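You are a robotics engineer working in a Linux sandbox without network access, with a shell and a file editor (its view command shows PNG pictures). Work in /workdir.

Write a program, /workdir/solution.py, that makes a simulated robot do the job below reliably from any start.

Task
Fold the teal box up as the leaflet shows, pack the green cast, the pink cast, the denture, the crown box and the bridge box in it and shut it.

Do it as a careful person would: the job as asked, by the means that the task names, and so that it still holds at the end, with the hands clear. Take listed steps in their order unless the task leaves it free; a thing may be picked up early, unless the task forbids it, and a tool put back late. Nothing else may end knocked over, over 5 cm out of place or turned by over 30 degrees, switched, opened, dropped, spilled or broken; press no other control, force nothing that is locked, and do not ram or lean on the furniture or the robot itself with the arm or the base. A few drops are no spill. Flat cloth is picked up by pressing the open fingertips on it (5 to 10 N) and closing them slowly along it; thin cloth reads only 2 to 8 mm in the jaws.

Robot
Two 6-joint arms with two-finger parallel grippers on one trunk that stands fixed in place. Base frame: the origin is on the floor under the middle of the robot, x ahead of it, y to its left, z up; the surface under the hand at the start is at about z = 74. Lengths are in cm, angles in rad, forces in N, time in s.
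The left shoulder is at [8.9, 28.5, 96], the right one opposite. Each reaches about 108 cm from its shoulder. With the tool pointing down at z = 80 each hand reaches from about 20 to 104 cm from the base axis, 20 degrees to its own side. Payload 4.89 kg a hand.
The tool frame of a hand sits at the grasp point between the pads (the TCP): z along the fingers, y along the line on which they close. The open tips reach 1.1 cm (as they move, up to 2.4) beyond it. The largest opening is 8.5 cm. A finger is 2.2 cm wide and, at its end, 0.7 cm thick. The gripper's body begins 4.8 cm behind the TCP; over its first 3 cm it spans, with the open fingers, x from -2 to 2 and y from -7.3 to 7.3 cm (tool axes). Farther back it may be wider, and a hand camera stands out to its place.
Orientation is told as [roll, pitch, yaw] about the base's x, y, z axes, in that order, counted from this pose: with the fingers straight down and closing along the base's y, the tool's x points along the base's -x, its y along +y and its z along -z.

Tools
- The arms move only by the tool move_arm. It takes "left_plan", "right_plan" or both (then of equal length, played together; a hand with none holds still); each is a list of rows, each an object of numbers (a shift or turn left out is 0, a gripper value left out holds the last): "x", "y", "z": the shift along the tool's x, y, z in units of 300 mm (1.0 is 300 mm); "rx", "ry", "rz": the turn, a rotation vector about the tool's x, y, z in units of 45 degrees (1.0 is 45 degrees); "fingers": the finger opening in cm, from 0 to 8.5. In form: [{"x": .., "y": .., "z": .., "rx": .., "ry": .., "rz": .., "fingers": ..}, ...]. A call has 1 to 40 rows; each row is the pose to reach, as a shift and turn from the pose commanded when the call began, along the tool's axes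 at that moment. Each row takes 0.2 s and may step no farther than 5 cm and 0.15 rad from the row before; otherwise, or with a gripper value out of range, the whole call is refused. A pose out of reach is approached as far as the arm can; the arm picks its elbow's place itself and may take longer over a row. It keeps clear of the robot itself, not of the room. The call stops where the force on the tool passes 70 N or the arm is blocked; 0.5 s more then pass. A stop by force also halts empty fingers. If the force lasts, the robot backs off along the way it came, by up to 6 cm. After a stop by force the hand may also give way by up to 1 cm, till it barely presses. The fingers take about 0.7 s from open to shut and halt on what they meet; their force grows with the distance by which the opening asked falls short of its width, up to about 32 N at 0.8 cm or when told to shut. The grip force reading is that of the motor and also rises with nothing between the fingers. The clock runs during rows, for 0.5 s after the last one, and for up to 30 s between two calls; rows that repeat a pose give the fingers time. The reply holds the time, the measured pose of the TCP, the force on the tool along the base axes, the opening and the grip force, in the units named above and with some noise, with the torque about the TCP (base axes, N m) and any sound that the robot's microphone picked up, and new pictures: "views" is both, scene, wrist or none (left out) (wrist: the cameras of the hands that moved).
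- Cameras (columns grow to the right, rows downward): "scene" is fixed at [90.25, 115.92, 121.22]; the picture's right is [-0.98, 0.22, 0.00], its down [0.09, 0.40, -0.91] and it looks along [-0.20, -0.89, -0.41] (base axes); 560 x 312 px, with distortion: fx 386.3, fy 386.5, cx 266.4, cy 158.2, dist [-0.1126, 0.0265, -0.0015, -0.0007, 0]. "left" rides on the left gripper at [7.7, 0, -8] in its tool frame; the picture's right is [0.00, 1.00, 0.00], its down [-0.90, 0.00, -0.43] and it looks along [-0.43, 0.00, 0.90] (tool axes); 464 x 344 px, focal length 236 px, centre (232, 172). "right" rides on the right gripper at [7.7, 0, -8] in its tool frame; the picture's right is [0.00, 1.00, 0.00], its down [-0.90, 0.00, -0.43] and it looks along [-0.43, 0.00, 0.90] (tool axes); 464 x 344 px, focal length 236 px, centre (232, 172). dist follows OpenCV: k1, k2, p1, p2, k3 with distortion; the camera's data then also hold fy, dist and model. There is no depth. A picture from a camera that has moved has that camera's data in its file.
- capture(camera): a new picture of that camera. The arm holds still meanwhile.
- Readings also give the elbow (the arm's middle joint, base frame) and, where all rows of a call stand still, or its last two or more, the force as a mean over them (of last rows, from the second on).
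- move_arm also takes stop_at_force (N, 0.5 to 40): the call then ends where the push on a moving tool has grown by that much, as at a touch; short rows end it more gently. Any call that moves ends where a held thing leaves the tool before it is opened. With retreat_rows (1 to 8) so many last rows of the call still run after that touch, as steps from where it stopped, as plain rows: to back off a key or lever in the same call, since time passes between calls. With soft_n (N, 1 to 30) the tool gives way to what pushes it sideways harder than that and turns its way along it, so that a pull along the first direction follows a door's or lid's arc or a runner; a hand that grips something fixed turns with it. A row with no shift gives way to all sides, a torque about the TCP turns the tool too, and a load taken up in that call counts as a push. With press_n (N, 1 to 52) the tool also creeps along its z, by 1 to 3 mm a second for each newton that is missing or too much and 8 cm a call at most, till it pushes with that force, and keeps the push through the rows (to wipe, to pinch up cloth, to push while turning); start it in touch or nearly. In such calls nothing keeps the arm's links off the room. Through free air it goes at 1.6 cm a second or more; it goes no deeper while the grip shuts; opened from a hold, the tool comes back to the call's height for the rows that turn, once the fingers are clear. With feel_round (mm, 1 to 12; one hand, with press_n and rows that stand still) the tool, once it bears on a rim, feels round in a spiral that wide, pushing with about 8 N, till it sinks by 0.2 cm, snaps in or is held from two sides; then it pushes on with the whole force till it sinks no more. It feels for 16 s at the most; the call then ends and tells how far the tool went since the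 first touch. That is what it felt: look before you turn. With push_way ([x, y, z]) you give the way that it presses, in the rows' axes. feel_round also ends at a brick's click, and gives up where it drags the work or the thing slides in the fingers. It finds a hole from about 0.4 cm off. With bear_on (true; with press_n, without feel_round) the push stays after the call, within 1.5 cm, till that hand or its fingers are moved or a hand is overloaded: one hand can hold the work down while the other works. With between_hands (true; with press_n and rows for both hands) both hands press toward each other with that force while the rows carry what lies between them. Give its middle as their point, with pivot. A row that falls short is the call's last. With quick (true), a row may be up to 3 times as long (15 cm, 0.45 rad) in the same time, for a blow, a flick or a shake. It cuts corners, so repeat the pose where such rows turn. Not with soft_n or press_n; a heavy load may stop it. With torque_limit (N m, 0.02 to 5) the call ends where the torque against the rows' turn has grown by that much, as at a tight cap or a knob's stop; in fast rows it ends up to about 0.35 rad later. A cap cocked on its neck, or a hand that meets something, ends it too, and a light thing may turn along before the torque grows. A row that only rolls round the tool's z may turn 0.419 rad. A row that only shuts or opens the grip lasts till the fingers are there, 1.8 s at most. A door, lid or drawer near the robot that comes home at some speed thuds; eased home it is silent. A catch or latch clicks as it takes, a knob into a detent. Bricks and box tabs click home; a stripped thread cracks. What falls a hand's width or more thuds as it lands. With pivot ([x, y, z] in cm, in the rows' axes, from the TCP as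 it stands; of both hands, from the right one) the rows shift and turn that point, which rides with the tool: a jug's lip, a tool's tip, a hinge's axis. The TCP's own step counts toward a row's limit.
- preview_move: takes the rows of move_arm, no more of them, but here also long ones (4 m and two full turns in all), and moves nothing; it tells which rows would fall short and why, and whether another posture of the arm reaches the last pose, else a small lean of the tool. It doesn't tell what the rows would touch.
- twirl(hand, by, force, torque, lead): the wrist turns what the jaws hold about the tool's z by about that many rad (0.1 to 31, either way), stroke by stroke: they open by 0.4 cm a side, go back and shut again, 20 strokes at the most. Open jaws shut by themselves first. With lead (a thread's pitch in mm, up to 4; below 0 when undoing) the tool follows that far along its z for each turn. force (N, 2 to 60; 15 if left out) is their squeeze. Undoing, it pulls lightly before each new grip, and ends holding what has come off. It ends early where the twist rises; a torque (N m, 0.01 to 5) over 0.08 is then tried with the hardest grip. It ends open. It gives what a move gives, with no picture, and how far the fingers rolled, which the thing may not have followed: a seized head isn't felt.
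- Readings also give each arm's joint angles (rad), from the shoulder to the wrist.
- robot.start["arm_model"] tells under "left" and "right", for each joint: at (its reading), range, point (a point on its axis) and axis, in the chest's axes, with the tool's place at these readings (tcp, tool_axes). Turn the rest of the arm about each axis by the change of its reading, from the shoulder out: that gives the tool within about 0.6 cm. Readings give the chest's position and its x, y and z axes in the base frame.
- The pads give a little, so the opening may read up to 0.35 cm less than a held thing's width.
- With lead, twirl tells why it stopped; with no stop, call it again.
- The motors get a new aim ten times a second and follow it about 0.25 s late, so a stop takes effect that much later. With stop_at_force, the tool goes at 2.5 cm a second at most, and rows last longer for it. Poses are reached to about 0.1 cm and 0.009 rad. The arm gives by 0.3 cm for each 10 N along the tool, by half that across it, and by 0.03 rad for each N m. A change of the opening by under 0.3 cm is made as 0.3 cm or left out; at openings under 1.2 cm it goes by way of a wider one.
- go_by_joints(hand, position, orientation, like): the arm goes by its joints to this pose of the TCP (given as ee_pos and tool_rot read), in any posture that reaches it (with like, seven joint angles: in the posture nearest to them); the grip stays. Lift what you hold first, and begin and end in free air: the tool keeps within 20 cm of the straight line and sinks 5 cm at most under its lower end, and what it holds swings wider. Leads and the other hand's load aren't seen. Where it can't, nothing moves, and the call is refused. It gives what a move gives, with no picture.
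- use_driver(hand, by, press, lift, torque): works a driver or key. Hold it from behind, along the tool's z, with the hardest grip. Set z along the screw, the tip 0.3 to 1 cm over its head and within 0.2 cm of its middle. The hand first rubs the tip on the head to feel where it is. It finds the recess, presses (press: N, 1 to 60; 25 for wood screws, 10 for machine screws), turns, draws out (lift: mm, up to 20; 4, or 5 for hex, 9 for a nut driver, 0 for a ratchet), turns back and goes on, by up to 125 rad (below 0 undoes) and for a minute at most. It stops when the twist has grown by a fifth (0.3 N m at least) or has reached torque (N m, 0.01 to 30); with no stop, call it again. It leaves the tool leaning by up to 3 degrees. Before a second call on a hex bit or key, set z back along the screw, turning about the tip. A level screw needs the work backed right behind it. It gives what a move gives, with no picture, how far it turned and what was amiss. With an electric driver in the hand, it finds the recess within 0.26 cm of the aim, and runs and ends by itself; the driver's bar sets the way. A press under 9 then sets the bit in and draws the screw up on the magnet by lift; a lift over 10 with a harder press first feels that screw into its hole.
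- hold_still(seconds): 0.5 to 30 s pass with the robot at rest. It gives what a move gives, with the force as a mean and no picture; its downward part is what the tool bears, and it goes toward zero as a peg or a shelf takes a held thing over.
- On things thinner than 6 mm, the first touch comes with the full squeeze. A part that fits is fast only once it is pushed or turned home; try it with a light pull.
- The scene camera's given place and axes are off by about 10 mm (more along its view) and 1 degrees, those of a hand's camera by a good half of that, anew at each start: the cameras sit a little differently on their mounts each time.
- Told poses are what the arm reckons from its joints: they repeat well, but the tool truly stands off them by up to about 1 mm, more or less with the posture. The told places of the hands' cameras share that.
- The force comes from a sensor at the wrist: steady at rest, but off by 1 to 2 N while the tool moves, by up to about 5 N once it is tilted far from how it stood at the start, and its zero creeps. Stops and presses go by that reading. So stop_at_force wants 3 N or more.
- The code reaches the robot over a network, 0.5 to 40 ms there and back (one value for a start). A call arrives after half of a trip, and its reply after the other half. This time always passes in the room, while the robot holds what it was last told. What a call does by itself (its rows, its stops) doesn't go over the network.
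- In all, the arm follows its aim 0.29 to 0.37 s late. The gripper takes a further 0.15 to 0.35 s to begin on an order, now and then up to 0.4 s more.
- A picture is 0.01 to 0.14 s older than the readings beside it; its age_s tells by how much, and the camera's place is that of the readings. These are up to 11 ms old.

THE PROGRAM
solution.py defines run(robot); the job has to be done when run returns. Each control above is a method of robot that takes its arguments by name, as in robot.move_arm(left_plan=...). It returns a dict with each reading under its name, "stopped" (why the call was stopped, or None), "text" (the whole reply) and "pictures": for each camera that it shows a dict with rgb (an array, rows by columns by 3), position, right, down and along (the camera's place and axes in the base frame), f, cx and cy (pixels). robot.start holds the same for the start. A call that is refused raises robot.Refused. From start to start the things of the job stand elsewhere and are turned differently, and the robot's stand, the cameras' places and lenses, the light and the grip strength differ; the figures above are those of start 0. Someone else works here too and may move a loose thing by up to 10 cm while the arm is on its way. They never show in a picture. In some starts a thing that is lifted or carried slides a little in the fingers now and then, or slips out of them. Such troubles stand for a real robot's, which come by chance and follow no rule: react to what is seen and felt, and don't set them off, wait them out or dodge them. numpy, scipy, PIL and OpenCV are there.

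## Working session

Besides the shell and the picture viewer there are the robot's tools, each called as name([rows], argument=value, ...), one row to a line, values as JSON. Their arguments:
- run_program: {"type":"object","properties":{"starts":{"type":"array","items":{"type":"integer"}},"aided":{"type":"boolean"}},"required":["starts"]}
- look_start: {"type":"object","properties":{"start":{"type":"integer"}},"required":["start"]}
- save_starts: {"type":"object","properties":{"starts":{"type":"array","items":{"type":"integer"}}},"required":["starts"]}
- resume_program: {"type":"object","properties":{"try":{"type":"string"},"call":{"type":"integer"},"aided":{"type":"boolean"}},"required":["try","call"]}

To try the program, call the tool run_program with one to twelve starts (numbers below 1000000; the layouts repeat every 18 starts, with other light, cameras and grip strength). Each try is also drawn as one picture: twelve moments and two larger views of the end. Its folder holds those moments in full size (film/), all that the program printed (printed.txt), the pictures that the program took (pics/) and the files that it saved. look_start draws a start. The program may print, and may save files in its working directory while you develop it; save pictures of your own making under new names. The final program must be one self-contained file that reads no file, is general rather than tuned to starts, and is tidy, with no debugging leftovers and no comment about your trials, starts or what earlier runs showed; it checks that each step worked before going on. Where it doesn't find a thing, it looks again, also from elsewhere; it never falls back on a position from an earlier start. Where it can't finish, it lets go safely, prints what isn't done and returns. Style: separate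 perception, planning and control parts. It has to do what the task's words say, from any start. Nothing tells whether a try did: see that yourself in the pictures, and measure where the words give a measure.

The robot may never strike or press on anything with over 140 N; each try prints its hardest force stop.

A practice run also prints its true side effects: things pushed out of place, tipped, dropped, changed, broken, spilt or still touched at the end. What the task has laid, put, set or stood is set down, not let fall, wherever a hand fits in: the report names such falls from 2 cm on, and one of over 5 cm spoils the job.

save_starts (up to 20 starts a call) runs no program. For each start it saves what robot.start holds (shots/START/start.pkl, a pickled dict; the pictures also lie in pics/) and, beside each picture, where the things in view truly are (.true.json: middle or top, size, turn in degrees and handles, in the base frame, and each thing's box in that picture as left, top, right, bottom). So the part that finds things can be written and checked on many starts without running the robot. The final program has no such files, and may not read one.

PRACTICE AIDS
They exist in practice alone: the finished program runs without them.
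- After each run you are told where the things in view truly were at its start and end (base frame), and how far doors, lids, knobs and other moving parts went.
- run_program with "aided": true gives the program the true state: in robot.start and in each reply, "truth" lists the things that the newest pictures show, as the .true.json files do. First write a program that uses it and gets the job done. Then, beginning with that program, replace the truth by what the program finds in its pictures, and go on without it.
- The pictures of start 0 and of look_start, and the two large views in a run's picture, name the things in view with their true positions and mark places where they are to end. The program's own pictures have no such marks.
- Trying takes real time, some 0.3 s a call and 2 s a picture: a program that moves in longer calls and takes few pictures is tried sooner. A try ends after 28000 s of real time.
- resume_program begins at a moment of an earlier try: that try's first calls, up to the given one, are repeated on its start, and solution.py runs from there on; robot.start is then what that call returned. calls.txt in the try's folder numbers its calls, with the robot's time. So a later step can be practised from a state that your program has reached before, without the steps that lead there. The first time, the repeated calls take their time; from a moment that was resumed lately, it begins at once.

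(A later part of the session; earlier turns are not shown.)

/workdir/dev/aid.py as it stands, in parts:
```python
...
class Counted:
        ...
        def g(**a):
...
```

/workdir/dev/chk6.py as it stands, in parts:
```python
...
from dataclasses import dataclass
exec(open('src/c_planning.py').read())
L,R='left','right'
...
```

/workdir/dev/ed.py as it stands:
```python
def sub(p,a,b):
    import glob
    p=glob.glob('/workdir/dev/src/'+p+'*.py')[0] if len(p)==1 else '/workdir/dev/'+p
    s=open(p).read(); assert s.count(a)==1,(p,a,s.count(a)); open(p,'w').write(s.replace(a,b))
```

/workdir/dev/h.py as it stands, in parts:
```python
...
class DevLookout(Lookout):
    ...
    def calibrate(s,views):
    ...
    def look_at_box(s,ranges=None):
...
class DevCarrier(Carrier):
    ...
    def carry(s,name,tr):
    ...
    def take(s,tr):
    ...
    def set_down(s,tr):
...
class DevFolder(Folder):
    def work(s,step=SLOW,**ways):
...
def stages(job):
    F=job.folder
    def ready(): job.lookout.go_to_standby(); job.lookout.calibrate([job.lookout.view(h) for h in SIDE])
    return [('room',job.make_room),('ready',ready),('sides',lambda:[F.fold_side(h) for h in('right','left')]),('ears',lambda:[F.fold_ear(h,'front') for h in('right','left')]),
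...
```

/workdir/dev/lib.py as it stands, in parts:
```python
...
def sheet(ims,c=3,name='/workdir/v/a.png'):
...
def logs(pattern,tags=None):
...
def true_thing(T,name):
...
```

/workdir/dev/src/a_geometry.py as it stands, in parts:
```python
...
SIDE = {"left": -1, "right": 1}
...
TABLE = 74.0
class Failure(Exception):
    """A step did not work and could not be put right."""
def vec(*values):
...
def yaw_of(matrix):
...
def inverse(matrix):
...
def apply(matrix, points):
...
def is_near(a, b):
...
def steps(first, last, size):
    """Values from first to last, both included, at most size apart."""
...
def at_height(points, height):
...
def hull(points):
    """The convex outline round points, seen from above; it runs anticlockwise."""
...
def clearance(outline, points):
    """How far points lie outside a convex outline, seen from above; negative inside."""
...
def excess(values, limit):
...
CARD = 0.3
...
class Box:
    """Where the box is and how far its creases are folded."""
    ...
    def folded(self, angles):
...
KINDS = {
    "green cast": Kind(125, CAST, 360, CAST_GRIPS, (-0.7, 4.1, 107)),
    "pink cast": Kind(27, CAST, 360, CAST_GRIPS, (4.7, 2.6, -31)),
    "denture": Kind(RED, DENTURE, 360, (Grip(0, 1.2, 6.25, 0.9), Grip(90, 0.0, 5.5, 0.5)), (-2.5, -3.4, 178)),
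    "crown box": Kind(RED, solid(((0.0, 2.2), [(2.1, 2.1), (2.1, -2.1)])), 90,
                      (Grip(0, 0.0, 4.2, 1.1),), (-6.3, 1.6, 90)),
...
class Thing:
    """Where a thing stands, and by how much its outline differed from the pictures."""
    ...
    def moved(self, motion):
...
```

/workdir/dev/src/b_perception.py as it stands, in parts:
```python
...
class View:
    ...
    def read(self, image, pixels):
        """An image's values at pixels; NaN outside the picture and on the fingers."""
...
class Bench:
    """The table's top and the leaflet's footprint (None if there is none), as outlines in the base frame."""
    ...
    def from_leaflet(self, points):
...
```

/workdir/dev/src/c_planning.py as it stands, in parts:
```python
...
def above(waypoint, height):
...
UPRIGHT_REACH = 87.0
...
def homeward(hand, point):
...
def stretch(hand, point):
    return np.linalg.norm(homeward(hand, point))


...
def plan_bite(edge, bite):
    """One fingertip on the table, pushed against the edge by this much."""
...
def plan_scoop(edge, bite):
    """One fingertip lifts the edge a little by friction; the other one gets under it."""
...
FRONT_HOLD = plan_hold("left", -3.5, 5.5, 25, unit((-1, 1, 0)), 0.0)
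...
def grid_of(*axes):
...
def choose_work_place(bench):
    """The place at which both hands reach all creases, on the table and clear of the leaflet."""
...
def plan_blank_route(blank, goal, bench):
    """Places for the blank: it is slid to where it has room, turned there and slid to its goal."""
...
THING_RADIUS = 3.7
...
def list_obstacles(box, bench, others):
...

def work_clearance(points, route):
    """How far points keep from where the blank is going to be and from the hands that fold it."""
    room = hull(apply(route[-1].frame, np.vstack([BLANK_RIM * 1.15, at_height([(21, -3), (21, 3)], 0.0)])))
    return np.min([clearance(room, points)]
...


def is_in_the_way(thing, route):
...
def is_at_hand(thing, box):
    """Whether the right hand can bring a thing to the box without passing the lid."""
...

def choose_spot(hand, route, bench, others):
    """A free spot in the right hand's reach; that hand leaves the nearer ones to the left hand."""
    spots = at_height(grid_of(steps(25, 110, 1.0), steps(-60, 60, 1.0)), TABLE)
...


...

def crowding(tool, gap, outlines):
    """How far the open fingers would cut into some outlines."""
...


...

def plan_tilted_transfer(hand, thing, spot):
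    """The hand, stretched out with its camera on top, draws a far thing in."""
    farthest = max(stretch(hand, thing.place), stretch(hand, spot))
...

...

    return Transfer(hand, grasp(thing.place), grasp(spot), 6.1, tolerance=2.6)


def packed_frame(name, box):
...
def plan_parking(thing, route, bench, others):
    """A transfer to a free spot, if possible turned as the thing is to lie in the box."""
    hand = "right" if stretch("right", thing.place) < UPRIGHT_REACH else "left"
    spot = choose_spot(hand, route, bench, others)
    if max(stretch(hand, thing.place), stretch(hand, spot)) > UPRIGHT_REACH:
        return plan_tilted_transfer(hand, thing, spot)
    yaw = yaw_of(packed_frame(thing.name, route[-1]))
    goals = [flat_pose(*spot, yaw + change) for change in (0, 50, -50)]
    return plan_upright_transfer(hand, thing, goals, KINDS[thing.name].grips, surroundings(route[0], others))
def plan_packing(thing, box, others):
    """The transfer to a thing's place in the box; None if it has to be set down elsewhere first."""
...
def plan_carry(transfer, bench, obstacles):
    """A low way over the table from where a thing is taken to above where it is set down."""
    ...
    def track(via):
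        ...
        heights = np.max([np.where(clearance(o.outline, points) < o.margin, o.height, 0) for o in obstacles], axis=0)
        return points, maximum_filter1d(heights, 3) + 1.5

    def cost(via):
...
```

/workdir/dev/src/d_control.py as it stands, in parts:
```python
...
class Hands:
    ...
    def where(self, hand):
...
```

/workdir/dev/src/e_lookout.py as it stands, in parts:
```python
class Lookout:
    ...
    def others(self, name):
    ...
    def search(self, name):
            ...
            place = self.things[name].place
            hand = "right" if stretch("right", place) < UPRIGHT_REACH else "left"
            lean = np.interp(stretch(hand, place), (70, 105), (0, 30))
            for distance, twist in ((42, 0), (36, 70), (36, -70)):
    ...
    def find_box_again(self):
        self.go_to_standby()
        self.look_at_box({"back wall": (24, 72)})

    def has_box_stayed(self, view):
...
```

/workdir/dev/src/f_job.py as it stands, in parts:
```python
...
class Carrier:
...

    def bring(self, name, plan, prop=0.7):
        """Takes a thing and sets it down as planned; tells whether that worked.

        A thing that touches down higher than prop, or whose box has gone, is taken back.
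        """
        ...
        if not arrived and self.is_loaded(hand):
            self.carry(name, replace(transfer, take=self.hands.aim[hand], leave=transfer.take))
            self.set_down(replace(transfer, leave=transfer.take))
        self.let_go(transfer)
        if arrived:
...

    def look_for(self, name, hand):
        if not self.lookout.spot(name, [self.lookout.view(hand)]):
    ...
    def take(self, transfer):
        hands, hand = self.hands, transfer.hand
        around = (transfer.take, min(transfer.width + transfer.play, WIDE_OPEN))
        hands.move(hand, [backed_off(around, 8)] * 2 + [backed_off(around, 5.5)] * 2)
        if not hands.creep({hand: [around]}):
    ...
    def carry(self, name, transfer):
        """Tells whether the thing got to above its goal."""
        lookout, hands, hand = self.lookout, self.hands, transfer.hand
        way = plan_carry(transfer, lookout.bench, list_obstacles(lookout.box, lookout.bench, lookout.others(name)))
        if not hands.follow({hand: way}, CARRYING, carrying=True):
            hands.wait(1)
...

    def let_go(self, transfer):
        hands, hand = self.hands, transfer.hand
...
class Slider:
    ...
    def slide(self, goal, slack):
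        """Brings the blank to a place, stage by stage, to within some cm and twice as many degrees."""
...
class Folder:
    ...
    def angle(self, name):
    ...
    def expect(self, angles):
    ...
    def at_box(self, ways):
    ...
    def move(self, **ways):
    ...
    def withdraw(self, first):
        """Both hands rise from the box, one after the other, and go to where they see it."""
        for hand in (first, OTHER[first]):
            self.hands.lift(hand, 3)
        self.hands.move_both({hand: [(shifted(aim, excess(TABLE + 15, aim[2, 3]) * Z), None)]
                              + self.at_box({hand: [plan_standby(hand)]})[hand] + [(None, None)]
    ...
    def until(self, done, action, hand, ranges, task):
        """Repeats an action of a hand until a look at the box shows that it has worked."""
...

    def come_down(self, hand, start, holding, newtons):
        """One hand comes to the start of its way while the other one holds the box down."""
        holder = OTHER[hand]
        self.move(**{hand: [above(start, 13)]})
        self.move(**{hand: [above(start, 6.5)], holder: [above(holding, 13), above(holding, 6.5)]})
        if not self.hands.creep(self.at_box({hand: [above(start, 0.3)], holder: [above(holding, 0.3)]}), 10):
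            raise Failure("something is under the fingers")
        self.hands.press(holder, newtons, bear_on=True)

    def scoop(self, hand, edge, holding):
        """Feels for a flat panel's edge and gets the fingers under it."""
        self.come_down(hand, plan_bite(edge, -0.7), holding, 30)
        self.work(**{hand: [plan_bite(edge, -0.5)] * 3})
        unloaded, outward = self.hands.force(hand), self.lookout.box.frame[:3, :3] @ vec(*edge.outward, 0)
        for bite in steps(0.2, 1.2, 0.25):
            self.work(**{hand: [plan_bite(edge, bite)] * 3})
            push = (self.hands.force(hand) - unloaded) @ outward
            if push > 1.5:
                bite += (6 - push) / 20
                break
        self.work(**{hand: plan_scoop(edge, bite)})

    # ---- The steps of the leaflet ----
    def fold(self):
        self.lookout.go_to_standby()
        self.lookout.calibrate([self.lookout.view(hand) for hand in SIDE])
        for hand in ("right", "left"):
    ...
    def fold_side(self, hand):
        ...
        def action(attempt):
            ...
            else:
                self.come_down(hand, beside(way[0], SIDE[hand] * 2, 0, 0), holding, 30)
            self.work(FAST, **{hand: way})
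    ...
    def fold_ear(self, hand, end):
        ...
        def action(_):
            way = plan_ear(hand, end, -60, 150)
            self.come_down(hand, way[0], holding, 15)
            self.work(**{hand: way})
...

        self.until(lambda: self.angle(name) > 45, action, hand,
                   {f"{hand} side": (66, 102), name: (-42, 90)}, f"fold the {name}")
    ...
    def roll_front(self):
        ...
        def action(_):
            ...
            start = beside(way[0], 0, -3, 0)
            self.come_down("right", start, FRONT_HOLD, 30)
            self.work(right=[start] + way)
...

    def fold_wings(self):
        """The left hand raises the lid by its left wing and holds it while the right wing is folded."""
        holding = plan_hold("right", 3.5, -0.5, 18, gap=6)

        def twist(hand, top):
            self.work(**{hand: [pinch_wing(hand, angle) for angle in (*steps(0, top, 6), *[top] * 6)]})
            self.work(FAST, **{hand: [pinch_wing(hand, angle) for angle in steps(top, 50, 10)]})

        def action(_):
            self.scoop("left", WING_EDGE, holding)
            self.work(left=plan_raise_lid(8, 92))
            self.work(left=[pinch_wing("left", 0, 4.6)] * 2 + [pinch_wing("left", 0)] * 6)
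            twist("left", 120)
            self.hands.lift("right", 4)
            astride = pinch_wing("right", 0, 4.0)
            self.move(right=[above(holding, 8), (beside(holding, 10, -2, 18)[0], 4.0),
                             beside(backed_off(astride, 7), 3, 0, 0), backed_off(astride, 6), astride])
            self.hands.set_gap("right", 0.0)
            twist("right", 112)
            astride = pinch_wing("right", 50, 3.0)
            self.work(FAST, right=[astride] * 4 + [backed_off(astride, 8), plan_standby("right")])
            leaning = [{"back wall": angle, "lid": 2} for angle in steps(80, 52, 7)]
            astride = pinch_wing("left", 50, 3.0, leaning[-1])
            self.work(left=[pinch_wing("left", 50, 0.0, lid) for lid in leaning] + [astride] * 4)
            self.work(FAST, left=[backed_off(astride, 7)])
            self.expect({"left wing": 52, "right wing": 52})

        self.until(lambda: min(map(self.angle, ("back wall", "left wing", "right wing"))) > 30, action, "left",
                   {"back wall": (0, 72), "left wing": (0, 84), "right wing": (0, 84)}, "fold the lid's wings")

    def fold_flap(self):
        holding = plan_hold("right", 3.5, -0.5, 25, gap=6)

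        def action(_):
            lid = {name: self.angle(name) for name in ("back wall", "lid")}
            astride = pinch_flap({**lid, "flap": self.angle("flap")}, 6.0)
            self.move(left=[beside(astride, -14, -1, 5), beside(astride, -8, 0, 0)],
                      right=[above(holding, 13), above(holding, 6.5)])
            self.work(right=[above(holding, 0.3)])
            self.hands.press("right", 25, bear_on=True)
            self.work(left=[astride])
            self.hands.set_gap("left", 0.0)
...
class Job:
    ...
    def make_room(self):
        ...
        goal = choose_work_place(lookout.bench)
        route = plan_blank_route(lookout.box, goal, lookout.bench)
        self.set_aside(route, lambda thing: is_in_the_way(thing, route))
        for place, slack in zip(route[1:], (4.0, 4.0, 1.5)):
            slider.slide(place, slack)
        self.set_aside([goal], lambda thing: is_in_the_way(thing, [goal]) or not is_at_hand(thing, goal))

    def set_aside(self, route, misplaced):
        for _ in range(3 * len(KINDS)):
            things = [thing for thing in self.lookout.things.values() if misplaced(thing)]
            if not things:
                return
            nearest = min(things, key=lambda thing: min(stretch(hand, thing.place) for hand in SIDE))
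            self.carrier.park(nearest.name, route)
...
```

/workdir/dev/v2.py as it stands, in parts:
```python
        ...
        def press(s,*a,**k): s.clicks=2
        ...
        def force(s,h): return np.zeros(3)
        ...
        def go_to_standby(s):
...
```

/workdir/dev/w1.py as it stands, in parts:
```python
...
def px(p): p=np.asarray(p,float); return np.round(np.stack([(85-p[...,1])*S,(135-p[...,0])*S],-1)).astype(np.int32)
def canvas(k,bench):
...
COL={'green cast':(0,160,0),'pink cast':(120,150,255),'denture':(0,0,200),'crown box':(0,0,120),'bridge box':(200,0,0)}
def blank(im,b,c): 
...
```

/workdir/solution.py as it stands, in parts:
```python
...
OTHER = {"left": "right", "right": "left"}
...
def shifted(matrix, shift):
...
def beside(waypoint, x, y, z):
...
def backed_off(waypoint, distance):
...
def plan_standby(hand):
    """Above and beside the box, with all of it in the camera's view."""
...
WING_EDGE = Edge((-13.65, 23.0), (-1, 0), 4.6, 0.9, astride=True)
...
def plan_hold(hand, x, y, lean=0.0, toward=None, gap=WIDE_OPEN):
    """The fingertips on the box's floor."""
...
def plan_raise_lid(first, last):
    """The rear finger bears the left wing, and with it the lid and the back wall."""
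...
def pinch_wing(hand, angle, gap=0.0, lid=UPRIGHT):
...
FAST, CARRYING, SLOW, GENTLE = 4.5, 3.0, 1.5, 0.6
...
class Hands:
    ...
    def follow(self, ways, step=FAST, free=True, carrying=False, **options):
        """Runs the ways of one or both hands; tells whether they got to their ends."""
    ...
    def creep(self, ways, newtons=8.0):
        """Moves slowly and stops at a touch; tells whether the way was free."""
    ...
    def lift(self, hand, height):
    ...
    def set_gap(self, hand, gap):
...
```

```bash
cd /workdir/dev; cp -r src src_old3; cat > /tmp/e1.py <<'EOF'
exec(open('ed.py').read())
sub('c','''    return np.linalg.norm(homeward(hand, point))
''','''    return np.linalg.norm(homeward(hand, point), axis=-1)


def hand_for(point):
    """The right hand if it reaches a point with its fingers upright, else the nearer hand."""
    return "right" if stretch("right", point) < UPRIGHT_REACH else min(SIDE, key=lambda hand: stretch(hand, point))
''')
s=open('src/c_planning.py').read()
a=s.index('def choose_spot('); b=s.index('def crowding(')
s=s[:a]+'''def list_spots(route, bench, others):
    """Spots on the table, and for each a measure of the room that a thing would lack there."""
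    spots = at_height(grid_of(steps(25, 110, 1.0), steps(-60, 70, 1.0)), TABLE)
    spots = spots[clearance(bench.top, spots) < -THING_RADIUS]
    lacks = [excess(clearance(bench.top, spots), -7), excess(8, bench.from_leaflet(spots)),
             2 * excess(THING_RADIUS + 2, work_clearance(spots, route))]
    lacks += [excess(11, np.linalg.norm(spots - thing.place, axis=1)) for thing in others]
    return spots, 10 * np.sum(np.square(lacks), axis=0)


def choose_parking_spot(hand, route, bench, others):
    """A free spot to the right of the box; the right hand leaves the nearer ones to the left hand."""
    spots, cost = list_spots(route, bench, others)
    left, right = (stretch(side, spots) for side in SIDE)
    cost += 10 * (excess(right, UPRIGHT_REACH - 5) ** 2 + excess(38, right) ** 2
                  + excess(20, apply(inverse(route[-1].frame), spots)[:, 0]) ** 2)
    cost += left + 100 * excess(left, UPRIGHT_REACH) ** 2 if hand == "left" else np.abs(left - 101)
    return spots[cost.argmin()]


def choose_near_spot(hand, thing, route, bench, others):
    """The free spot next to a far thing that a hand reaches with its fingers upright."""
    spots, cost = list_spots(route, bench, others)
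    under_the_hand = spots + 9 * homeward(hand, spots) / stretch(hand, spots)[:, None]
    for other in others:
        cost += 10 * excess(11, np.linalg.norm(under_the_hand - other.place, axis=1)) ** 2
    cost += np.linalg.norm(spots - thing.place, axis=1) + 8 * excess(stretch(hand, spots), UPRIGHT_REACH - 3)
    return spots[cost.argmin()]


@dataclass(frozen=True)
class Transfer:
    """The tool poses at which a hand takes a thing and sets it down, and the width it should feel."""
    hand: str
    take: np.ndarray
    leave: np.ndarray
    width: float
    play: float = 2.4
    tolerance: float = 0.9
    lift: float = 1.5


'''+s[b:]
open('src/c_planning.py','w').write(s)
sub('c','''def plan_tilted_transfer(hand, thing, spot):
    """The hand, stretched out with its camera on top, draws a far thing in."""''','''def plan_drawing_in(hand, thing, spot):
    """The hand, stretched out with its camera on top, draws a far thing in along the table."""''')
sub('c','6.1, tolerance=2.6)','6.1, tolerance=2.6, lift=0.25)')
sub('c','''    """A transfer to a free spot, if possible turned as the thing is to lie in the box."""
    hand = "right" if stretch("right", thing.place) < UPRIGHT_REACH else "left"
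    spot = choose_spot(hand, route, bench, others)
    if max(stretch(hand, thing.place), stretch(hand, spot)) > UPRIGHT_REACH:
        return plan_tilted_transfer(hand, thing, spot)
    yaw = yaw_of(packed_frame(thing.name, route[-1]))
''','''    """A transfer to a free spot, if possible turned as the thing is to lie in the box; a far thing is drawn in."""
    hand = hand_for(thing.place)
    if stretch(hand, thing.place) > UPRIGHT_REACH:
        return plan_drawing_in(hand, thing, choose_near_spot(hand, thing, route, bench, others))
    spot, yaw = choose_parking_spot(hand, route, bench, others), yaw_of(packed_frame(thing.name, route[-1]))
''')
sub('c','''        return points, maximum_filter1d(heights, 3) + 1.5
''','''        heights = maximum_filter1d(heights, 3)
        return points, heights + np.where(heights > 0, max(transfer.lift, 1.5), transfer.lift)
''')
sub('c','''def work_clearance(''','''def is_over_obstacle(point, obstacles):
    return any(o.height > CARD and clearance(o.outline, point) < o.margin for o in obstacles)


def work_clearance(''')
sub('e','''            hand = "right" if stretch("right", place) < UPRIGHT_REACH else "left"
''','''            hand = hand_for(place)
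''')
sub('e','''        self.look_at_box({"back wall": (24, 72)})
''','''        self.look_at_box({"back wall": (24, 72)} if self.box.angles else {})
''')
sub('f','''    def bring(self, name, plan, prop=0.7):
        """Takes a thing and sets it down as planned; tells whether that worked.

        A thing that touches down higher than prop, or whose box has gone, is taken back.''','''    def bring(self, name, plan, prop=np.inf):
        """Takes a thing and sets it down as planned; tells whether that worked.

        A thing that touches down higher than prop, or whose box has gone, is put back on the table.''')
sub('f','''            self.carry(name, replace(transfer, take=self.hands.aim[hand], leave=transfer.take))
            self.set_down(replace(transfer, leave=transfer.take))
        self.let_go''','''            self.put_back(name, transfer)
        self.let_go''')
sub('f','''    def look_for(self, name, hand):''','''    def obstacles(self, name):
        return list_obstacles(self.lookout.box, self.lookout.bench, self.lookout.others(name))

    def look_for(self, name, hand):''')
sub('f','''        lookout, hands, hand = self.lookout, self.hands, transfer.hand
        way = plan_carry(transfer, lookout.bench, list_obstacles(lookout.box, lookout.bench, lookout.others(name)))
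''','''        hands, hand = self.hands, transfer.hand
        way = plan_carry(transfer, self.lookout.bench, self.obstacles(name))
''')
sub('f','''    def let_go(self, transfer):''','''    def put_back(self, name, transfer):
        """Sets a load down where the hand is, if the table is free there, or else where it was taken."""
        back = replace(transfer, take=self.hands.aim[transfer.hand], leave=transfer.take, lift=3.0)
        if is_over_obstacle(back.take[:3, 3], self.obstacles(name)):
            self.carry(name, back)
        self.set_down(back)

    def let_go(self, transfer):''')
sub('f','''        """Feels for a flat panel's edge and gets the fingers under it."""
        self.come_down(hand, plan_bite(edge, -0.7), holding, 30)
        self.work(**{hand: [plan_bite(edge, -0.5)] * 3})
        unloaded, outward = self.hands.force(hand), self.lookout.box.frame[:3, :3] @ vec(*edge.outward, 0)
        for bite in steps(0.2, 1.2, 0.25):
            self.work(**{hand: [plan_bite(edge, bite)] * 3})
            push = (self.hands.force(hand) - unloaded) @ outward
            if push > 1.5:
                bite += (6 - push) / 20
                break
        self.work(**{hand: plan_scoop(edge, bite)})
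''','''        """Feels for the table and for a flat panel's edge, and gets the fingers under the panel."""
        frame, start = self.lookout.box.frame, plan_bite(edge, -0.7)
        self.come_down(hand, start, holding)
        self.hands.press(hand, 4)
        level = (self.hands.where(hand) - frame @ start[0])[2, 3]

        def skim(way):
            self.work(**{hand: [above(waypoint, level) for waypoint in way]})

        skim([plan_bite(edge, -0.5)] * 3)
        unloaded, outward = self.hands.force(hand), frame[:3, :3] @ vec(*edge.outward, 0)
        for bite in steps(0.2, 1.2, 0.25):
            skim([plan_bite(edge, bite)] * 3)
            push = (self.hands.force(hand) - unloaded) @ outward
            if push > 1.5:
                bite += (6 - push) / 20
                break
        skim(plan_scoop(edge, bite))
''')
sub('f','def come_down(self, hand, start, holding, newtons):','def come_down(self, hand, start, holding):')
sub('f','self.hands.press(holder, newtons, bear_on=True)','self.hands.press(holder, 30, bear_on=True)')
sub('f','SIDE[hand] * 2, 0, 0), holding, 30)','SIDE[hand] * 2, 0, 0), holding)')
sub('f','self.come_down(hand, way[0], holding, 15)','self.come_down(hand, way[0], holding)')
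sub('f','self.come_down("right", start, FRONT_HOLD, 30)','self.come_down("right", start, FRONT_HOLD)')
sub('f','self.angle(name) > 45, action','self.angle(name) > 66, action')
sub('f','''        route = plan_blank_route(lookout.box, goal, lookout.bench)
        self.set_aside(route, lambda thing: is_in_the_way(thing, route))
        for place, slack in zip(route[1:], (4.0, 4.0, 1.5)):
            slider.slide(place, slack)
        self.set_aside([goal], lambda thing: is_in_the_way(thing, [goal]) or not is_at_hand(thing, goal))
''','''        route = plan_blank_route(lookout.box, goal, lookout.bench)
        for _ in range(3):
            self.set_aside(route, lambda thing: is_in_the_way(thing, route))
            for place, slack in zip(route[:0:-1], (1.5, 4.0, 4.0))[::-1]:
                slider.slide(place, slack)
            self.set_aside([goal], lambda thing: is_in_the_way(thing, [goal]) or not is_at_hand(thing, goal))
            lookout.find_box_again()
            if is_near(lookout.box.frame, goal.frame):
                return
            route = [lookout.box, goal]
        raise Failure("the blank does not stay at the work place")
''')
sub('f','''            for place, slack in zip(route[:0:-1], (1.5, 4.0, 4.0))[::-1]:
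                slider.slide(place, slack)
''','''            for place in route[1:]:
                slider.slide(place, 1.5 if place is goal else 4.0)
''')
sub('f','''        self.lookout.go_to_standby()
        self.lookout.calibrate(''','''        self.lookout.calibrate(''')
sub('h.py',"def ready(): job.lookout.go_to_standby(); job","def ready(): job")
EOF
python3 /tmp/e1.py; cat > w2.py <<'EOF'
exec(open('/workdir/dev/lib.py').read())
import json
B=pickle.load(open('/workdir/dev/benches.pkl','rb'))
for d in logs(sys.argv[1]+'*',['calib']):
    k=int(d['run'].split('start')[1])%18
    if k in B or len(d['V'])<5: continue
    m=json.loads(open(f"/workdir/runs/{d['run']}/marks.jsonl").readline())
    B[k]=(np.array(m['bench'][0]),np.array(m['bench'][1]),d['box'],{n:vars(true_thing(d['T'],n)) for n in KINDS if n in d['T']})
pickle.dump(B,open('/workdir/dev/benches.pkl','wb')); print(sorted(B))
EOF
python3 w2.py 048; cat > w3.py <<'EOF'
__name__='x'; exec(open('/workdir/dev/w1.py').read())
ims=[]
for k in sorted(B):
    bench=Bench(*B[k][:2]); im=canvas(k,bench); box=Box(**B[k][2]); T={n:Thing(**t) for n,t in B[k][3].items()}
    for n,t in T.items(): cv2.polylines(im,[px(hull(t.corners))],True,COL[n])
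    goal=choose_work_place(bench); route=plan_blank_route(box,goal,bench); blank(im,goal,(160,160,0)); log=[]
    for rt,mis in((route,lambda t:is_in_the_way(t,route)),([goal],lambda t:is_in_the_way(t,[goal]) or not is_at_hand(t,goal))):
        for it in range(15):
            L=[t for t in T.values() if mis(t)]
            if not L: break
            t=min(L,key=lambda t:min(stretch(h,t.place) for h in SIDE)); oth=[o for o in T.values() if o is not t]
            tr=plan_parking(t,rt,bench,oth)
            if tr is None: log.append('NONE '+t.name); break
            w=plan_carry(tr,bench,list_obstacles(rt[0],bench,oth)); P=np.array([x[:3,3] for x,_ in w])
            cv2.polylines(im,[px(P[:,:2])],False,COL[t.name]); g=t.moved(tr.leave@inverse(tr.take)); T[t.name]=g
            log.append(f"{t.name[:2]}{tr.hand[0].upper()}{'d' if tr.lift<1 else ''}({stretch(tr.hand,g.place):.0f},h{P[:,2].max()-tr.take[2,3]:.1f},s{min(np.linalg.norm(g.place-o.place) for o in oth):.0f})")
    for n,t in T.items(): cv2.fillPoly(im,[px(hull(t.corners))],COL[n])
    print(k,' '.join(log),'| unpackable',[n for n in T if plan_packing(T[n],goal.folded({'back wall':40}),[o for o in T.values() if o.name!=n]) is None]); ims.append(im)
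sheet(ims,5)
EOF
python3 w3.py
```

```text
[0, 1, 2, 3, 4, 6, 7, 10, 11, 12, 13, 14, 15, 16, 17]
0 brR(63,h1.5,s28) deR(82,h1.5,s18) crR(72,h1.5,s11) grL(80,h1.8,s21) piLd(84,h0.2,s76) piL(85,h1.8,s13) | unpackable []
1 crR(63,h1.5,s22) brR(82,h4.1,s18) deR(72,h1.5,s11) grLd(83,h0.2,s21) grL(86,h1.8,s15) piLd(84,h0.2,s64) piL(88,h1.8,s9) piR(81,h1.5,s11) | unpackable []
2 brR(82,h1.5,s11) deR(64,h1.5,s21) crR(74,h1.5,s11) piLd(84,h0.2,s20) piL(81,h1.8,s20) grLd(84,h0.2,s65) grL(86,h1.8,s11) | unpackable []
3 brR(63,h1.5,s22) crR(73,h4.1,s12) deR(63,h1.5,s11) piLd(83,h0.2,s22) piL(86,h1.8,s10) grLd(84,h0.2,s73) grL(88,h4.1,s9) grR(73,h4.1,s10) | unpackable []
4 brR(63,h4.1,s34) crR(73,h1.5,s12) deR(63,h1.5,s11) grLd(83,h0.2,s17) grL(86,h4.1,s10) piLd(84,h0.2,s75) piL(88,h1.8,s10) piR(73,h4.1,s10) | unpackable []
6 crR(82,h4.1,s23) brR(64,h1.5,s21) deR(74,h1.5,s11) piLd(83,h0.2,s23) piL(86,h1.8,s15) grLd(84,h0.2,s65) grL(88,h4.1,s9) grR(71,h4.1,s11) | unpackable []
7 crR(63,h4.1,s34) deR(82,h1.5,s23) brR(72,h1.5,s11) grLd(83,h0.2,s16) grL(86,h1.8,s15) piLd(83,h0.2,s71) piL(88,h1.8,s9) piR(81,h1.5,s11) | unpackable []
10 crR(81,h4.1,s22) brR(66,h1.5,s18) deR(70,h1.5,s11) piLd(84,h0.2,s28) piL(73,h1.8,s21) grLd(84,h0.2,s79) grL(79,h1.8,s11) | unpackable []
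11 crR(63,h1.5,s36) brR(73,h1.8,s12) deR(82,h4.1,s11) grLd(83,h0.2,s24) grL(86,h1.8,s15) piLd(84,h0.2,s63) piL(88,h1.8,s9) piR(82,h1.5,s11) | unpackable []
12 brR(63,h1.8,s22) crR(82,h4.1,s19) deR(72,h1.5,s11) piLd(83,h0.2,s21) piL(86,h1.8,s16) grLd(83,h0.2,s72) grL(88,h1.8,s10) grR(81,h1.5,s11) | unpackable []
13 crR(63,h1.8,s26) deR(82,h1.5,s23) brR(72,h1.5,s11) piLd(83,h0.2,s21) piL(86,h1.8,s15) grLd(83,h0.2,s72) grL(88,h4.1,s9) grR(81,h4.1,s11) | unpackable []
14 brR(63,h1.5,s32) crR(81,h1.5,s21) deR(73,h1.5,s11) grL(81,h1.8,s21) piLd(84,h0.2,s77) piL(86,h1.8,s13) | unpackable []
15 brR(63,h1.5,s25) crR(82,h1.5,s16) deR(72,h1.5,s11) grLd(83,h0.2,s20) grL(86,h1.8,s15) piLd(83,h0.2,s71) piL(88,h1.8,s9) piR(81,h1.5,s11) | unpackable []
16 brR(82,h1.5,s17) deR(64,h1.5,s21) crR(74,h1.5,s11) grL(81,h1.8,s20) piLd(84,h0.2,s76) piL(86,h1.8,s11) | unpackable []
17 brR(82,h1.5,s16) crR(64,h1.5,s21) deR(74,h4.1,s11) piLd(83,h0.2,s21) piL(86,h1.8,s15) grLd(84,h0.2,s65) grL(88,h4.1,s9) grR(71,h4.1,s11) | unpackable []
```

View /workdir/v/a.png

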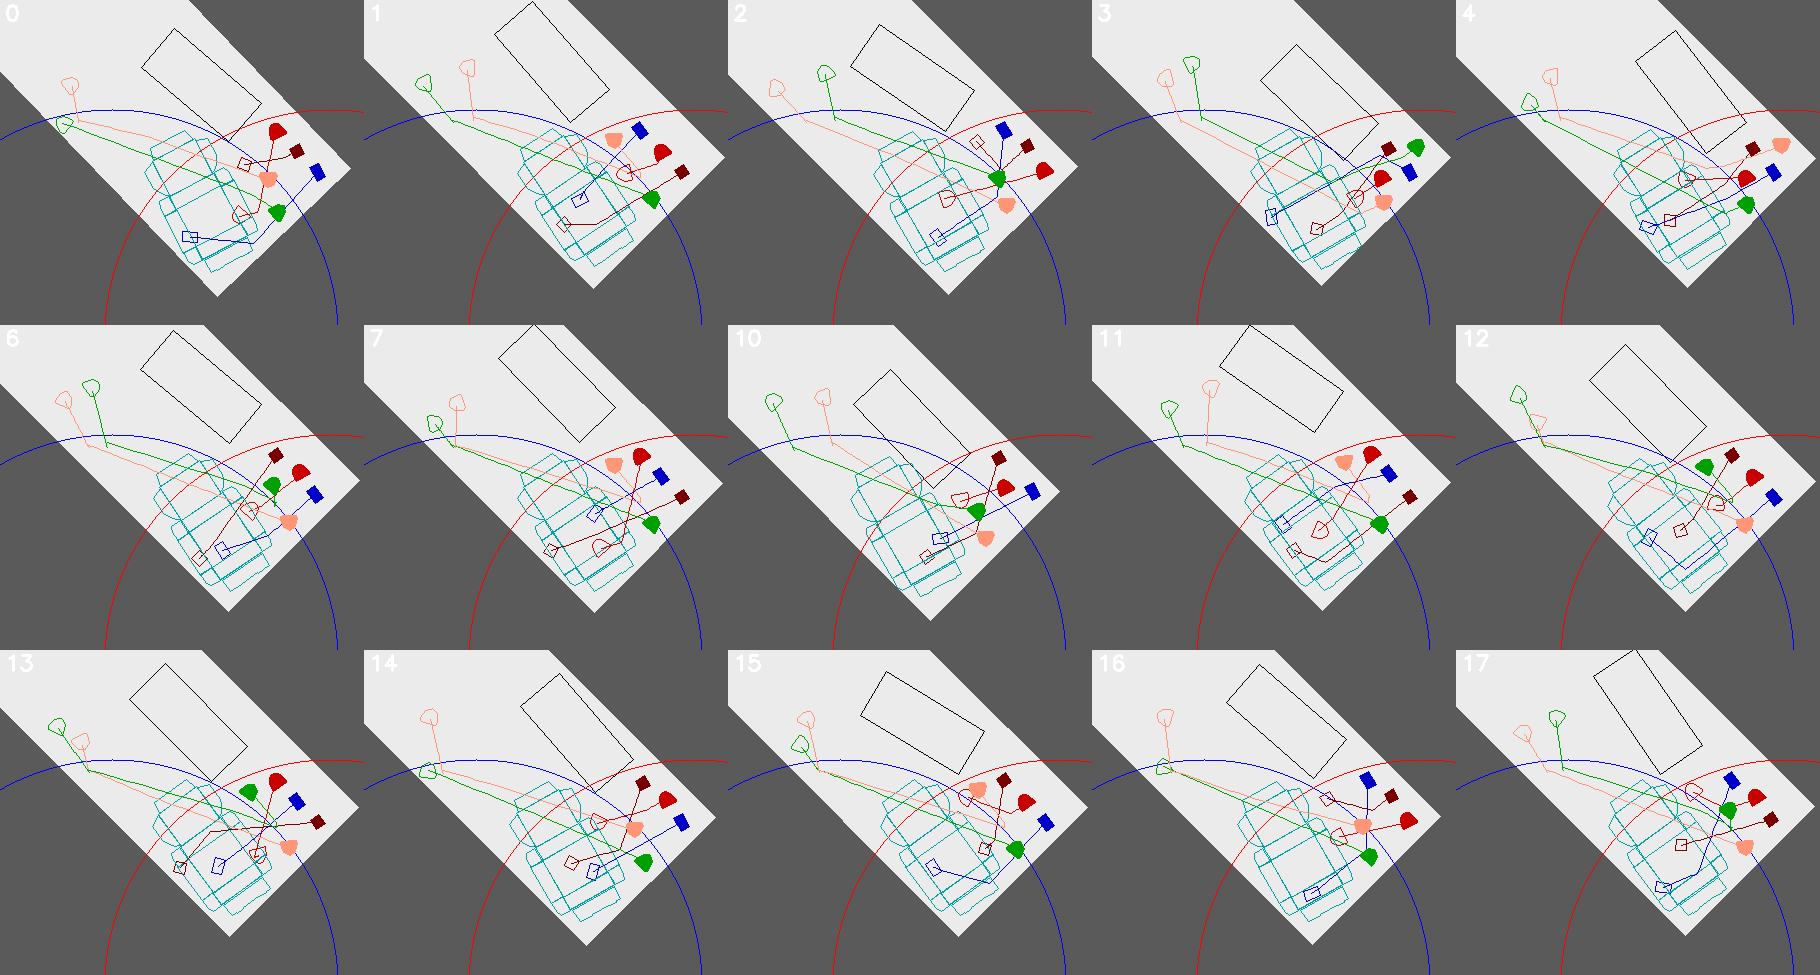

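```bash
cd /workdir/dev; cat > /tmp/e2.py <<'EOF'
exec(open('ed.py').read())
sub('f','''        for hand in (first, OTHER[first]):
            self.hands.lift(hand, 3)
''','''        for hand in (first, OTHER[first]):
            self.hands.follow({hand: [(shifted(self.hands.aim[hand], 3 * Z), None)]})
''')
s=open('src/f_job.py').read()
a=s.index('    def fold_wings(self):'); b=s.index('    def fold_flap(self):')
s=s[:a]+'''    def fold_wings(self):
        """The left hand raises the lid by its left wing and holds it while the right wing is folded."""
        holding = plan_hold("right", 3.5, -0.5, 18, gap=6)

        def twist(hand, first, last):
            self.work(**{hand: [pinch_wing(hand, angle) for angle in (*steps(first, last, 6), *[last] * 6)]})
            self.work(FAST, **{hand: [pinch_wing(hand, angle) for angle in steps(last, 50, 10)]})

        def action(_):
            twist("left", self.raise_lid(holding), 120)
            self.hands.lift("right", 4)
            astride = pinch_wing("right", self.angle("right wing"), 4.0)
            self.move(right=[above(holding, 8), (beside(holding, 10, -2, 18)[0], 4.0),
                             beside(backed_off(astride, 7), 3, 0, 0), backed_off(astride, 6), astride])
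            self.hands.set_gap("right", 0.0)
            twist("right", self.angle("right wing"), 112)
            astride = pinch_wing("right", 50, 3.0)
            self.work(FAST, right=[astride] * 4 + [backed_off(astride, 8), plan_standby("right")])
            leaning = [{"back wall": angle, "lid": 2} for angle in steps(80, 52, 7)]
            astride = pinch_wing("left", 50, 3.0, leaning[-1])
            self.work(left=[pinch_wing("left", 50, 0.0, lid) for lid in leaning] + [astride] * 4)
            self.work(FAST, left=[backed_off(astride, 7)])
            self.expect({"left wing": 52, "right wing": 52})

        self.until(lambda: min(map(self.angle, ("back wall", "left wing", "right wing"))) > 30, action, "left",
                   {"back wall": (0, 72), "left wing": (0, 84), "right wing": (0, 84)}, "fold the lid's wings")

    def raise_lid(self, holding):
        """Ends with the lid upright and its left wing pinched; tells the wing's angle."""
        back_wall, wing = self.angle("back wall"), self.angle("left wing")
        if back_wall < 25:
            self.scoop("left", WING_EDGE, holding)
            self.work(left=plan_raise_lid(8, 92))
            self.work(left=[pinch_wing("left", 0, 4.6)] * 2 + [pinch_wing("left", 0)] * 6)
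            return 0
        astride = pinch_wing("left", wing, 4.6, {"back wall": back_wall})
        self.move(left=[beside(backed_off(astride, 7), -8, 0, 3), backed_off(astride, 6)])
        self.hold_down("right", holding)
        self.work(left=[astride])
        self.hands.set_gap("left", 0.0)
        self.work(left=[pinch_wing("left", wing, 0.0, {"back wall": angle}) for angle in steps(back_wall, 86, 6)])
        return wing

'''+s[b:]
open('src/f_job.py','w').write(s)
sub('f','''            self.move(left=[beside(astride, -14, -1, 5), beside(astride, -8, 0, 0)],
                      right=[above(holding, 13), above(holding, 6.5)])
            self.work(right=[above(holding, 0.3)])
            self.hands.press("right", 25, bear_on=True)
''','''            self.move(left=[beside(astride, -14, -1, 5), beside(astride, -8, 0, 0)])
            self.hold_down("right", holding)
''')
sub('f','''        holder = OTHER[hand]
        self.move(**{hand: [above(start, 13)]})
        self.move(**{hand: [above(start, 6.5)], holder: [above(holding, 13), above(holding, 6.5)]})
        if not self.hands.creep(self.at_box({hand: [above(start, 0.3)], holder: [above(holding, 0.3)]}), 10):
            raise Failure("something is under the fingers")
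        self.hands.press(holder, 30, bear_on=True)
''','''        self.move(**{hand: [above(start, 13)]})
        self.hold_down(OTHER[hand], holding, **{hand: start})
''')
sub('f','''    def come_down(self, hand, start, holding):''','''    def hold_down(self, holder, holding, **starts):
        """A hand bears on the box's floor; the other one may come down to a start at the same time."""
        self.move(**{holder: [above(holding, 13), above(holding, 6.5)]},
                  **{hand: [above(start, 6.5)] for hand, start in starts.items()})
        ways = {hand: [above(start, 0.3)] for hand, start in {holder: holding, **starts}.items()}
        if not self.hands.creep(self.at_box(ways), 10):
            raise Failure("something is under the fingers")
        self.hands.press(holder, 30, bear_on=True)

    def come_down(self, hand, start, holding):''')
EOF
python3 /tmp/e2.py; cd ..; python3 dev/go.py; python3 -c "import ast;ast.parse(open('solution.py').read())"
```

```text
2391 lines
```

run_program(starts=[102,104,105,107,108,109,110,112,113,116,117,119], aided=true)

```text
start 102: the program ran to its end; ended at 928 s after 418 calls; force stops 0; side effects: none; picture: runs/054_start102/film.png
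truly, at the start (base frame, cm): teal box middle [75.7, 22.2, 74.1], turned -31.0 degrees; green cast middle [107.9, 60.7, 75.3], turned -25.0 degrees; teal box inside top [75.8, 22.4, 74.3], turned -31.0 degrees; pink cast middle [97.4, 54.1, 75.3], turned -103.0 degrees; denture middle [66.9, -14.9, 75.0], turned 86.0 degrees; crown box middle [56.1, -1.1, 75.1], turned -161.0 degrees; bridge box middle [53.3, 10.8, 75.1], turned 155.0 degrees; teal box left side middle [65.1, 28.7, 74.1], turned to 0.0 degrees (shut 90.0, open 0.0); teal box left back ear middle [70.7, 37.9, 74.1], turned to 0.0 degrees (shut 90.0, open 0.0); teal box left front ear middle [59.5, 19.5, 74.1], turned to -0.0 degrees (shut 90.0, open 0.0); teal box inner wall middle [66.8, 7.7, 74.1], turned to -0.0 degrees (shut 90.0, open 0.0); teal box left lid wing middle [77.3, 46.6, 74.1], turned to 0.0 degrees (shut 90.0, open 0.0); teal box wall top middle [68.4, 10.3, 74.1], turned to -0.0 degrees (shut 90.0, open 0.0); teal box back wall middle [81.4, 31.6, 74.1], turned to -0.0 degrees (shut 90.0, open 0.0); teal box front wall middle [70.0, 12.9, 74.1], turned to -0.0 degrees (shut 90.0, open 0.0); teal box right front ear middle [80.7, 6.6, 74.1], turned to -0.0 degrees (shut 90.0, open 0.0)
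truly, at the end (base frame, cm): teal box left lid wing middle [48.6, 8.1, 77.7], turned to 88.1 degrees (shut 90.0, open 0.0); teal box right lid wing middle [60.1, -6.5, 77.7], turned to 88.1 degrees (shut 90.0, open 0.0); teal box left side middle [48.1, 8.2, 76.9], turned to 89.8 degrees (shut 90.0, open 0.0); teal box right side middle [60.1, -7.0, 76.9], turned to 90.0 degrees (shut 90.0, open 0.0); teal box lid middle [54.7, 1.0, 79.8], turned to 91.0 degrees (shut 90.0, open 0.0); teal box wall top middle [47.9, -4.3, 79.6], turned to 90.9 degrees (shut 90.0, open 0.0); teal box back wall middle [60.6, 5.7, 76.9], turned to 87.6 degrees (shut 90.0, open 0.0); teal box lid flap middle [48.6, -3.8, 77.7], turned to 88.5 degrees (shut 90.0, open 0.0); teal box inner wall middle [48.2, -4.0, 76.9], turned to 88.4 degrees (shut 90.0, open 0.0); teal box front wall middle [47.7, -4.5, 76.9], turned to 89.5 degrees (shut 90.0, open 0.0)
truly, parts that move: teal box left side turns from 90 (shut) to 0 (open) degrees: 0 at the start, 0 to 157.5 on the way, 89.8 at the end; teal box left back ear turns from 90 (shut) to 0 (open) degrees: 0 at the start, -67.2 to 145.8 on the way, 89.5 at the end; teal box left front ear turns from 90 (shut) to 0 (open) degrees: -0 at the start, -67.2 to 144.8 on the way, 89.6 at the end; teal box inner wall turns from 90 (shut) to 0 (open) degrees: -0 at the start, -0 to 108.7 on the way, 88.4 at the end; teal box left lid wing turns from 90 (shut) to 0 (open) degrees: 0 at the start, 0 to 119.4 on the way, 88.1 at the end; teal box wall top turns from 90 (shut) to 0 (open) degrees: -0 at the start, -0 to 98.4 on the way, 90.9 at the end; teal box back wall turns from 90 (shut) to 0 (open) degrees: -0 at the start, -0 to 90.4 on the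 way, 87.6 at the end; teal box front wall turns from 90 (shut) to 0 (open) degrees: -0 at the start, -0 to 90.8 on the way, 89.5 at the end

start 104: the program ran to its end; ended at 949 s after 431 calls; force stops 0; side effects: none; picture: runs/054_start104/film.png
truly, at the start (base frame, cm): teal box middle [77.0, 29.7, 74.1], turned -57.0 degrees; green cast middle [89.0, 60.5, 75.3], turned 85.0 degrees; teal box inside top [77.2, 29.8, 74.3], turned -57.0 degrees; pink cast middle [109.8, 59.7, 75.3], turned 74.0 degrees; denture middle [68.6, -4.7, 75.0], turned -116.0 degrees; crown box middle [53.1, 5.2, 75.1], turned 60.0 degrees; bridge box middle [49.9, -2.9, 75.1], turned 165.0 degrees; teal box left front ear middle [61.2, 34.2, 74.1], turned to -0.0 degrees (shut 90.0, open 0.0); teal box left side middle [70.3, 40.1, 74.1], turned to 0.0 degrees (shut 90.0, open 0.0); teal box inner wall middle [62.7, 20.4, 74.1], turned to -0.0 degrees (shut 90.0, open 0.0); teal box right front ear middle [74.7, 13.4, 74.1], turned to -0.0 degrees (shut 90.0, open 0.0); teal box wall top middle [65.2, 22.1, 74.1], turned to -0.0 degrees (shut 90.0, open 0.0); teal box front wall middle [67.8, 23.7, 74.1], turned to -0.0 degrees (shut 90.0, open 0.0); teal box left back ear middle [79.3, 45.9, 74.1], turned to 0.0 degrees (shut 90.0, open 0.0); teal box right side middle [83.8, 19.2, 74.1], turned to 0.0 degrees (shut 90.0, open 0.0); teal box back wall middle [86.2, 35.6, 74.1], turned to -0.0 degrees (shut 90.0, open 0.0)
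truly, at the end (base frame, cm): teal box left lid wing middle [48.1, 13.2, 77.7], turned to 88.2 degrees (shut 90.0, open 0.0); teal box right lid wing middle [57.0, -3.0, 77.7], turned to 88.2 degrees (shut 90.0, open 0.0); teal box left side middle [47.6, 13.4, 76.9], turned to 90.2 degrees (shut 90.0, open 0.0); teal box right side middle [56.9, -3.5, 76.9], turned to 90.2 degrees (shut 90.0, open 0.0); teal box lid middle [52.9, 5.3, 79.8], turned to 91.3 degrees (shut 90.0, open 0.0); teal box wall top middle [45.4, 1.2, 79.6], turned to 90.9 degrees (shut 90.0, open 0.0); teal box back wall middle [59.5, 8.9, 76.9], turned to 87.6 degrees (shut 90.0, open 0.0); teal box inner wall middle [45.7, 1.3, 76.9], turned to 88.4 degrees (shut 90.0, open 0.0); teal box front wall middle [45.1, 1.0, 76.9], turned to 89.5 degrees (shut 90.0, open 0.0); leaflet middle [102.5, 1.5, 87.3], turned -137.0 degrees
truly, parts that move: teal box left front ear turns from 90 (shut) to 0 (open) degrees: -0 at the start, -69.4 to 145.2 on the way, 89.6 at the end; teal box left side turns from 90 (shut) to 0 (open) degrees: 0 at the start, 0 to 158.2 on the way, 90.2 at the end; teal box inner wall turns from 90 (shut) to 0 (open) degrees: -0 at the start, -0 to 108.9 on the way, 88.4 at the end; teal box right front ear turns from 90 (shut) to 0 (open) degrees: -0 at the start, -68.3 to 144.2 on the way, 89.6 at the end; teal box wall top turns from 90 (shut) to 0 (open) degrees: -0 at the start, -0 to 98.4 on the way, 90.9 at the end; teal box front wall turns from 90 (shut) to 0 (open) degrees: -0 at the start, -0 to 90.7 on the way, 89.5 at the end; teal box left back ear turns from 90 (shut) to 0 (open) degrees: 0 at the start, -69.4 to 147.3 on the way, 89.5 at the end; teal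 box right side turns from 90 (shut) to 0 (open) degrees: 0 at the start, 0 to 157.8 on the way, 90.2 at the end

start 105: the program ran to its end; ended at 919 s after 420 calls; force stops 0; side effects: none; picture: runs/054_start105/film.png
truly, at the start (base frame, cm): teal box middle [74.0, 20.1, 74.1], turned -16.0 degrees; green cast middle [98.4, 56.9, 75.3], turned -37.0 degrees; teal box inside top [74.1, 20.3, 74.3], turned -16.0 degrees; pink cast middle [108.8, 54.6, 75.3], turned 64.0 degrees; denture middle [78.9, -6.2, 75.0], turned 153.0 degrees; crown box middle [58.7, -13.7, 75.1], turned 165.0 degrees; bridge box middle [51.4, 6.2, 75.1], turned 32.0 degrees; teal box inner wall middle [69.3, 3.7, 74.1], turned to -0.0 degrees (shut 90.0, open 0.0); teal box wall top middle [70.1, 6.6, 74.1], turned to -0.0 degrees (shut 90.0, open 0.0); teal box left front ear middle [59.1, 13.2, 74.1], turned to -0.0 degrees (shut 90.0, open 0.0); teal box left back ear middle [65.1, 33.9, 74.1], turned to 0.0 degrees (shut 90.0, open 0.0); teal box front wall middle [71.0, 9.6, 74.1], turned to -0.0 degrees (shut 90.0, open 0.0); teal box left side middle [62.1, 23.5, 74.1], turned to 0.0 degrees (shut 90.0, open 0.0); teal box left lid wing middle [69.1, 44.1, 74.1], turned to 0.0 degrees (shut 90.0, open 0.0); teal box back wall middle [77.0, 30.6, 74.1], turned to -0.0 degrees (shut 90.0, open 0.0); teal box right front ear middle [82.9, 6.3, 74.1], turned to -0.0 degrees (shut 90.0, open 0.0)
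truly, at the end (base frame, cm): teal box left lid wing middle [49.1, 7.9, 77.8], turned to 88.2 degrees (shut 90.0, open 0.0); teal box right lid wing middle [60.2, -7.0, 77.8], turned to 88.2 degrees (shut 90.0, open 0.0); teal box left side middle [48.6, 8.0, 76.9], turned to 90.3 degrees (shut 90.0, open 0.0); teal box right side middle [60.1, -7.5, 76.9], turned to 90.3 degrees (shut 90.0, open 0.0); teal box lid middle [55.0, 0.7, 79.9], turned to 90.6 degrees (shut 90.0, open 0.0); teal box wall top middle [48.1, -4.5, 79.6], turned to 90.9 degrees (shut 90.0, open 0.0); teal box back wall middle [61.0, 5.1, 76.9], turned to 87.6 degrees (shut 90.0, open 0.0); teal box lid flap middle [48.7, -4.0, 77.8], turned to 88.9 degrees (shut 90.0, open 0.0); teal box inner wall middle [48.4, -4.2, 76.9], turned to 88.4 degrees (shut 90.0, open 0.0); teal box front wall middle [47.8, -4.7, 76.9], turned to 89.5 degrees (shut 90.0, open 0.0)
truly, parts that move: teal box inner wall turns from 90 (shut) to 0 (open) degrees: -0 at the start, -0 to 108.5 on the way, 88.4 at the end; teal box wall top turns from 90 (shut) to 0 (open) degrees: -0 at the start, -0 to 98.5 on the way, 90.9 at the end; teal box left front ear turns from 90 (shut) to 0 (open) degrees: -0 at the start, -68.1 to 143.2 on the way, 89.6 at the end; teal box left back ear turns from 90 (shut) to 0 (open) degrees: 0 at the start, -68 to 148.7 on the way, 89.5 at the end; teal box front wall turns from 90 (shut) to 0 (open) degrees: -0 at the start, -0 to 90.8 on the way, 89.5 at the end; teal box left side turns from 90 (shut) to 0 (open) degrees: 0 at the start, 0 to 157.8 on the way, 90.3 at the end; teal box left lid wing turns from 90 (shut) to 0 (open) degrees: 0 at the start, 0 to 119.3 on the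 way, 88.2 at the end; teal box back wall turns from 90 (shut) to 0 (open) degrees: -0 at the start, -0 to 90.4 on the way, 87.6 at the end

start 107: the program ran to its end; ended at 150 s after 86 calls; force stops 0; side effects: none; picture: runs/054_start107/film.png
truly, at the start (base frame, cm): teal box middle [73.7, 22.9, 74.1], turned -52.0 degrees; green cast middle [109.3, 46.8, 75.3], turned 143.0 degrees; teal box inside top [73.8, 23.0, 74.3], turned -52.0 degrees; pink cast middle [103.7, 59.0, 75.3], turned 59.0 degrees; denture middle [81.2, -5.6, 75.0], turned 127.0 degrees; crown box middle [60.1, -1.5, 75.1], turned 179.0 degrees; bridge box middle [43.8, 5.4, 75.1], turned 80.0 degrees; teal box right front ear middle [72.8, 6.5, 74.1], turned to -0.0 degrees (shut 90.0, open 0.0); teal box left side middle [66.0, 32.6, 74.1], turned to 0.0 degrees (shut 90.0, open 0.0); teal box inner wall middle [60.2, 12.4, 74.1], turned to -0.0 degrees (shut 90.0, open 0.0); teal box left back ear middle [74.5, 39.2, 74.1], turned to 0.0 degrees (shut 90.0, open 0.0); teal box wall top middle [62.6, 14.2, 74.1], turned to -0.0 degrees (shut 90.0, open 0.0); teal box left front ear middle [57.6, 26.0, 74.1], turned to -0.0 degrees (shut 90.0, open 0.0); teal box front wall middle [65.1, 16.1, 74.1], turned to -0.0 degrees (shut 90.0, open 0.0); teal box left lid wing middle [83.8, 45.1, 74.1], turned to 0.0 degrees (shut 90.0, open 0.0); teal box right side middle [81.3, 13.1, 74.1], turned to 0.0 degrees (shut 90.0, open 0.0)
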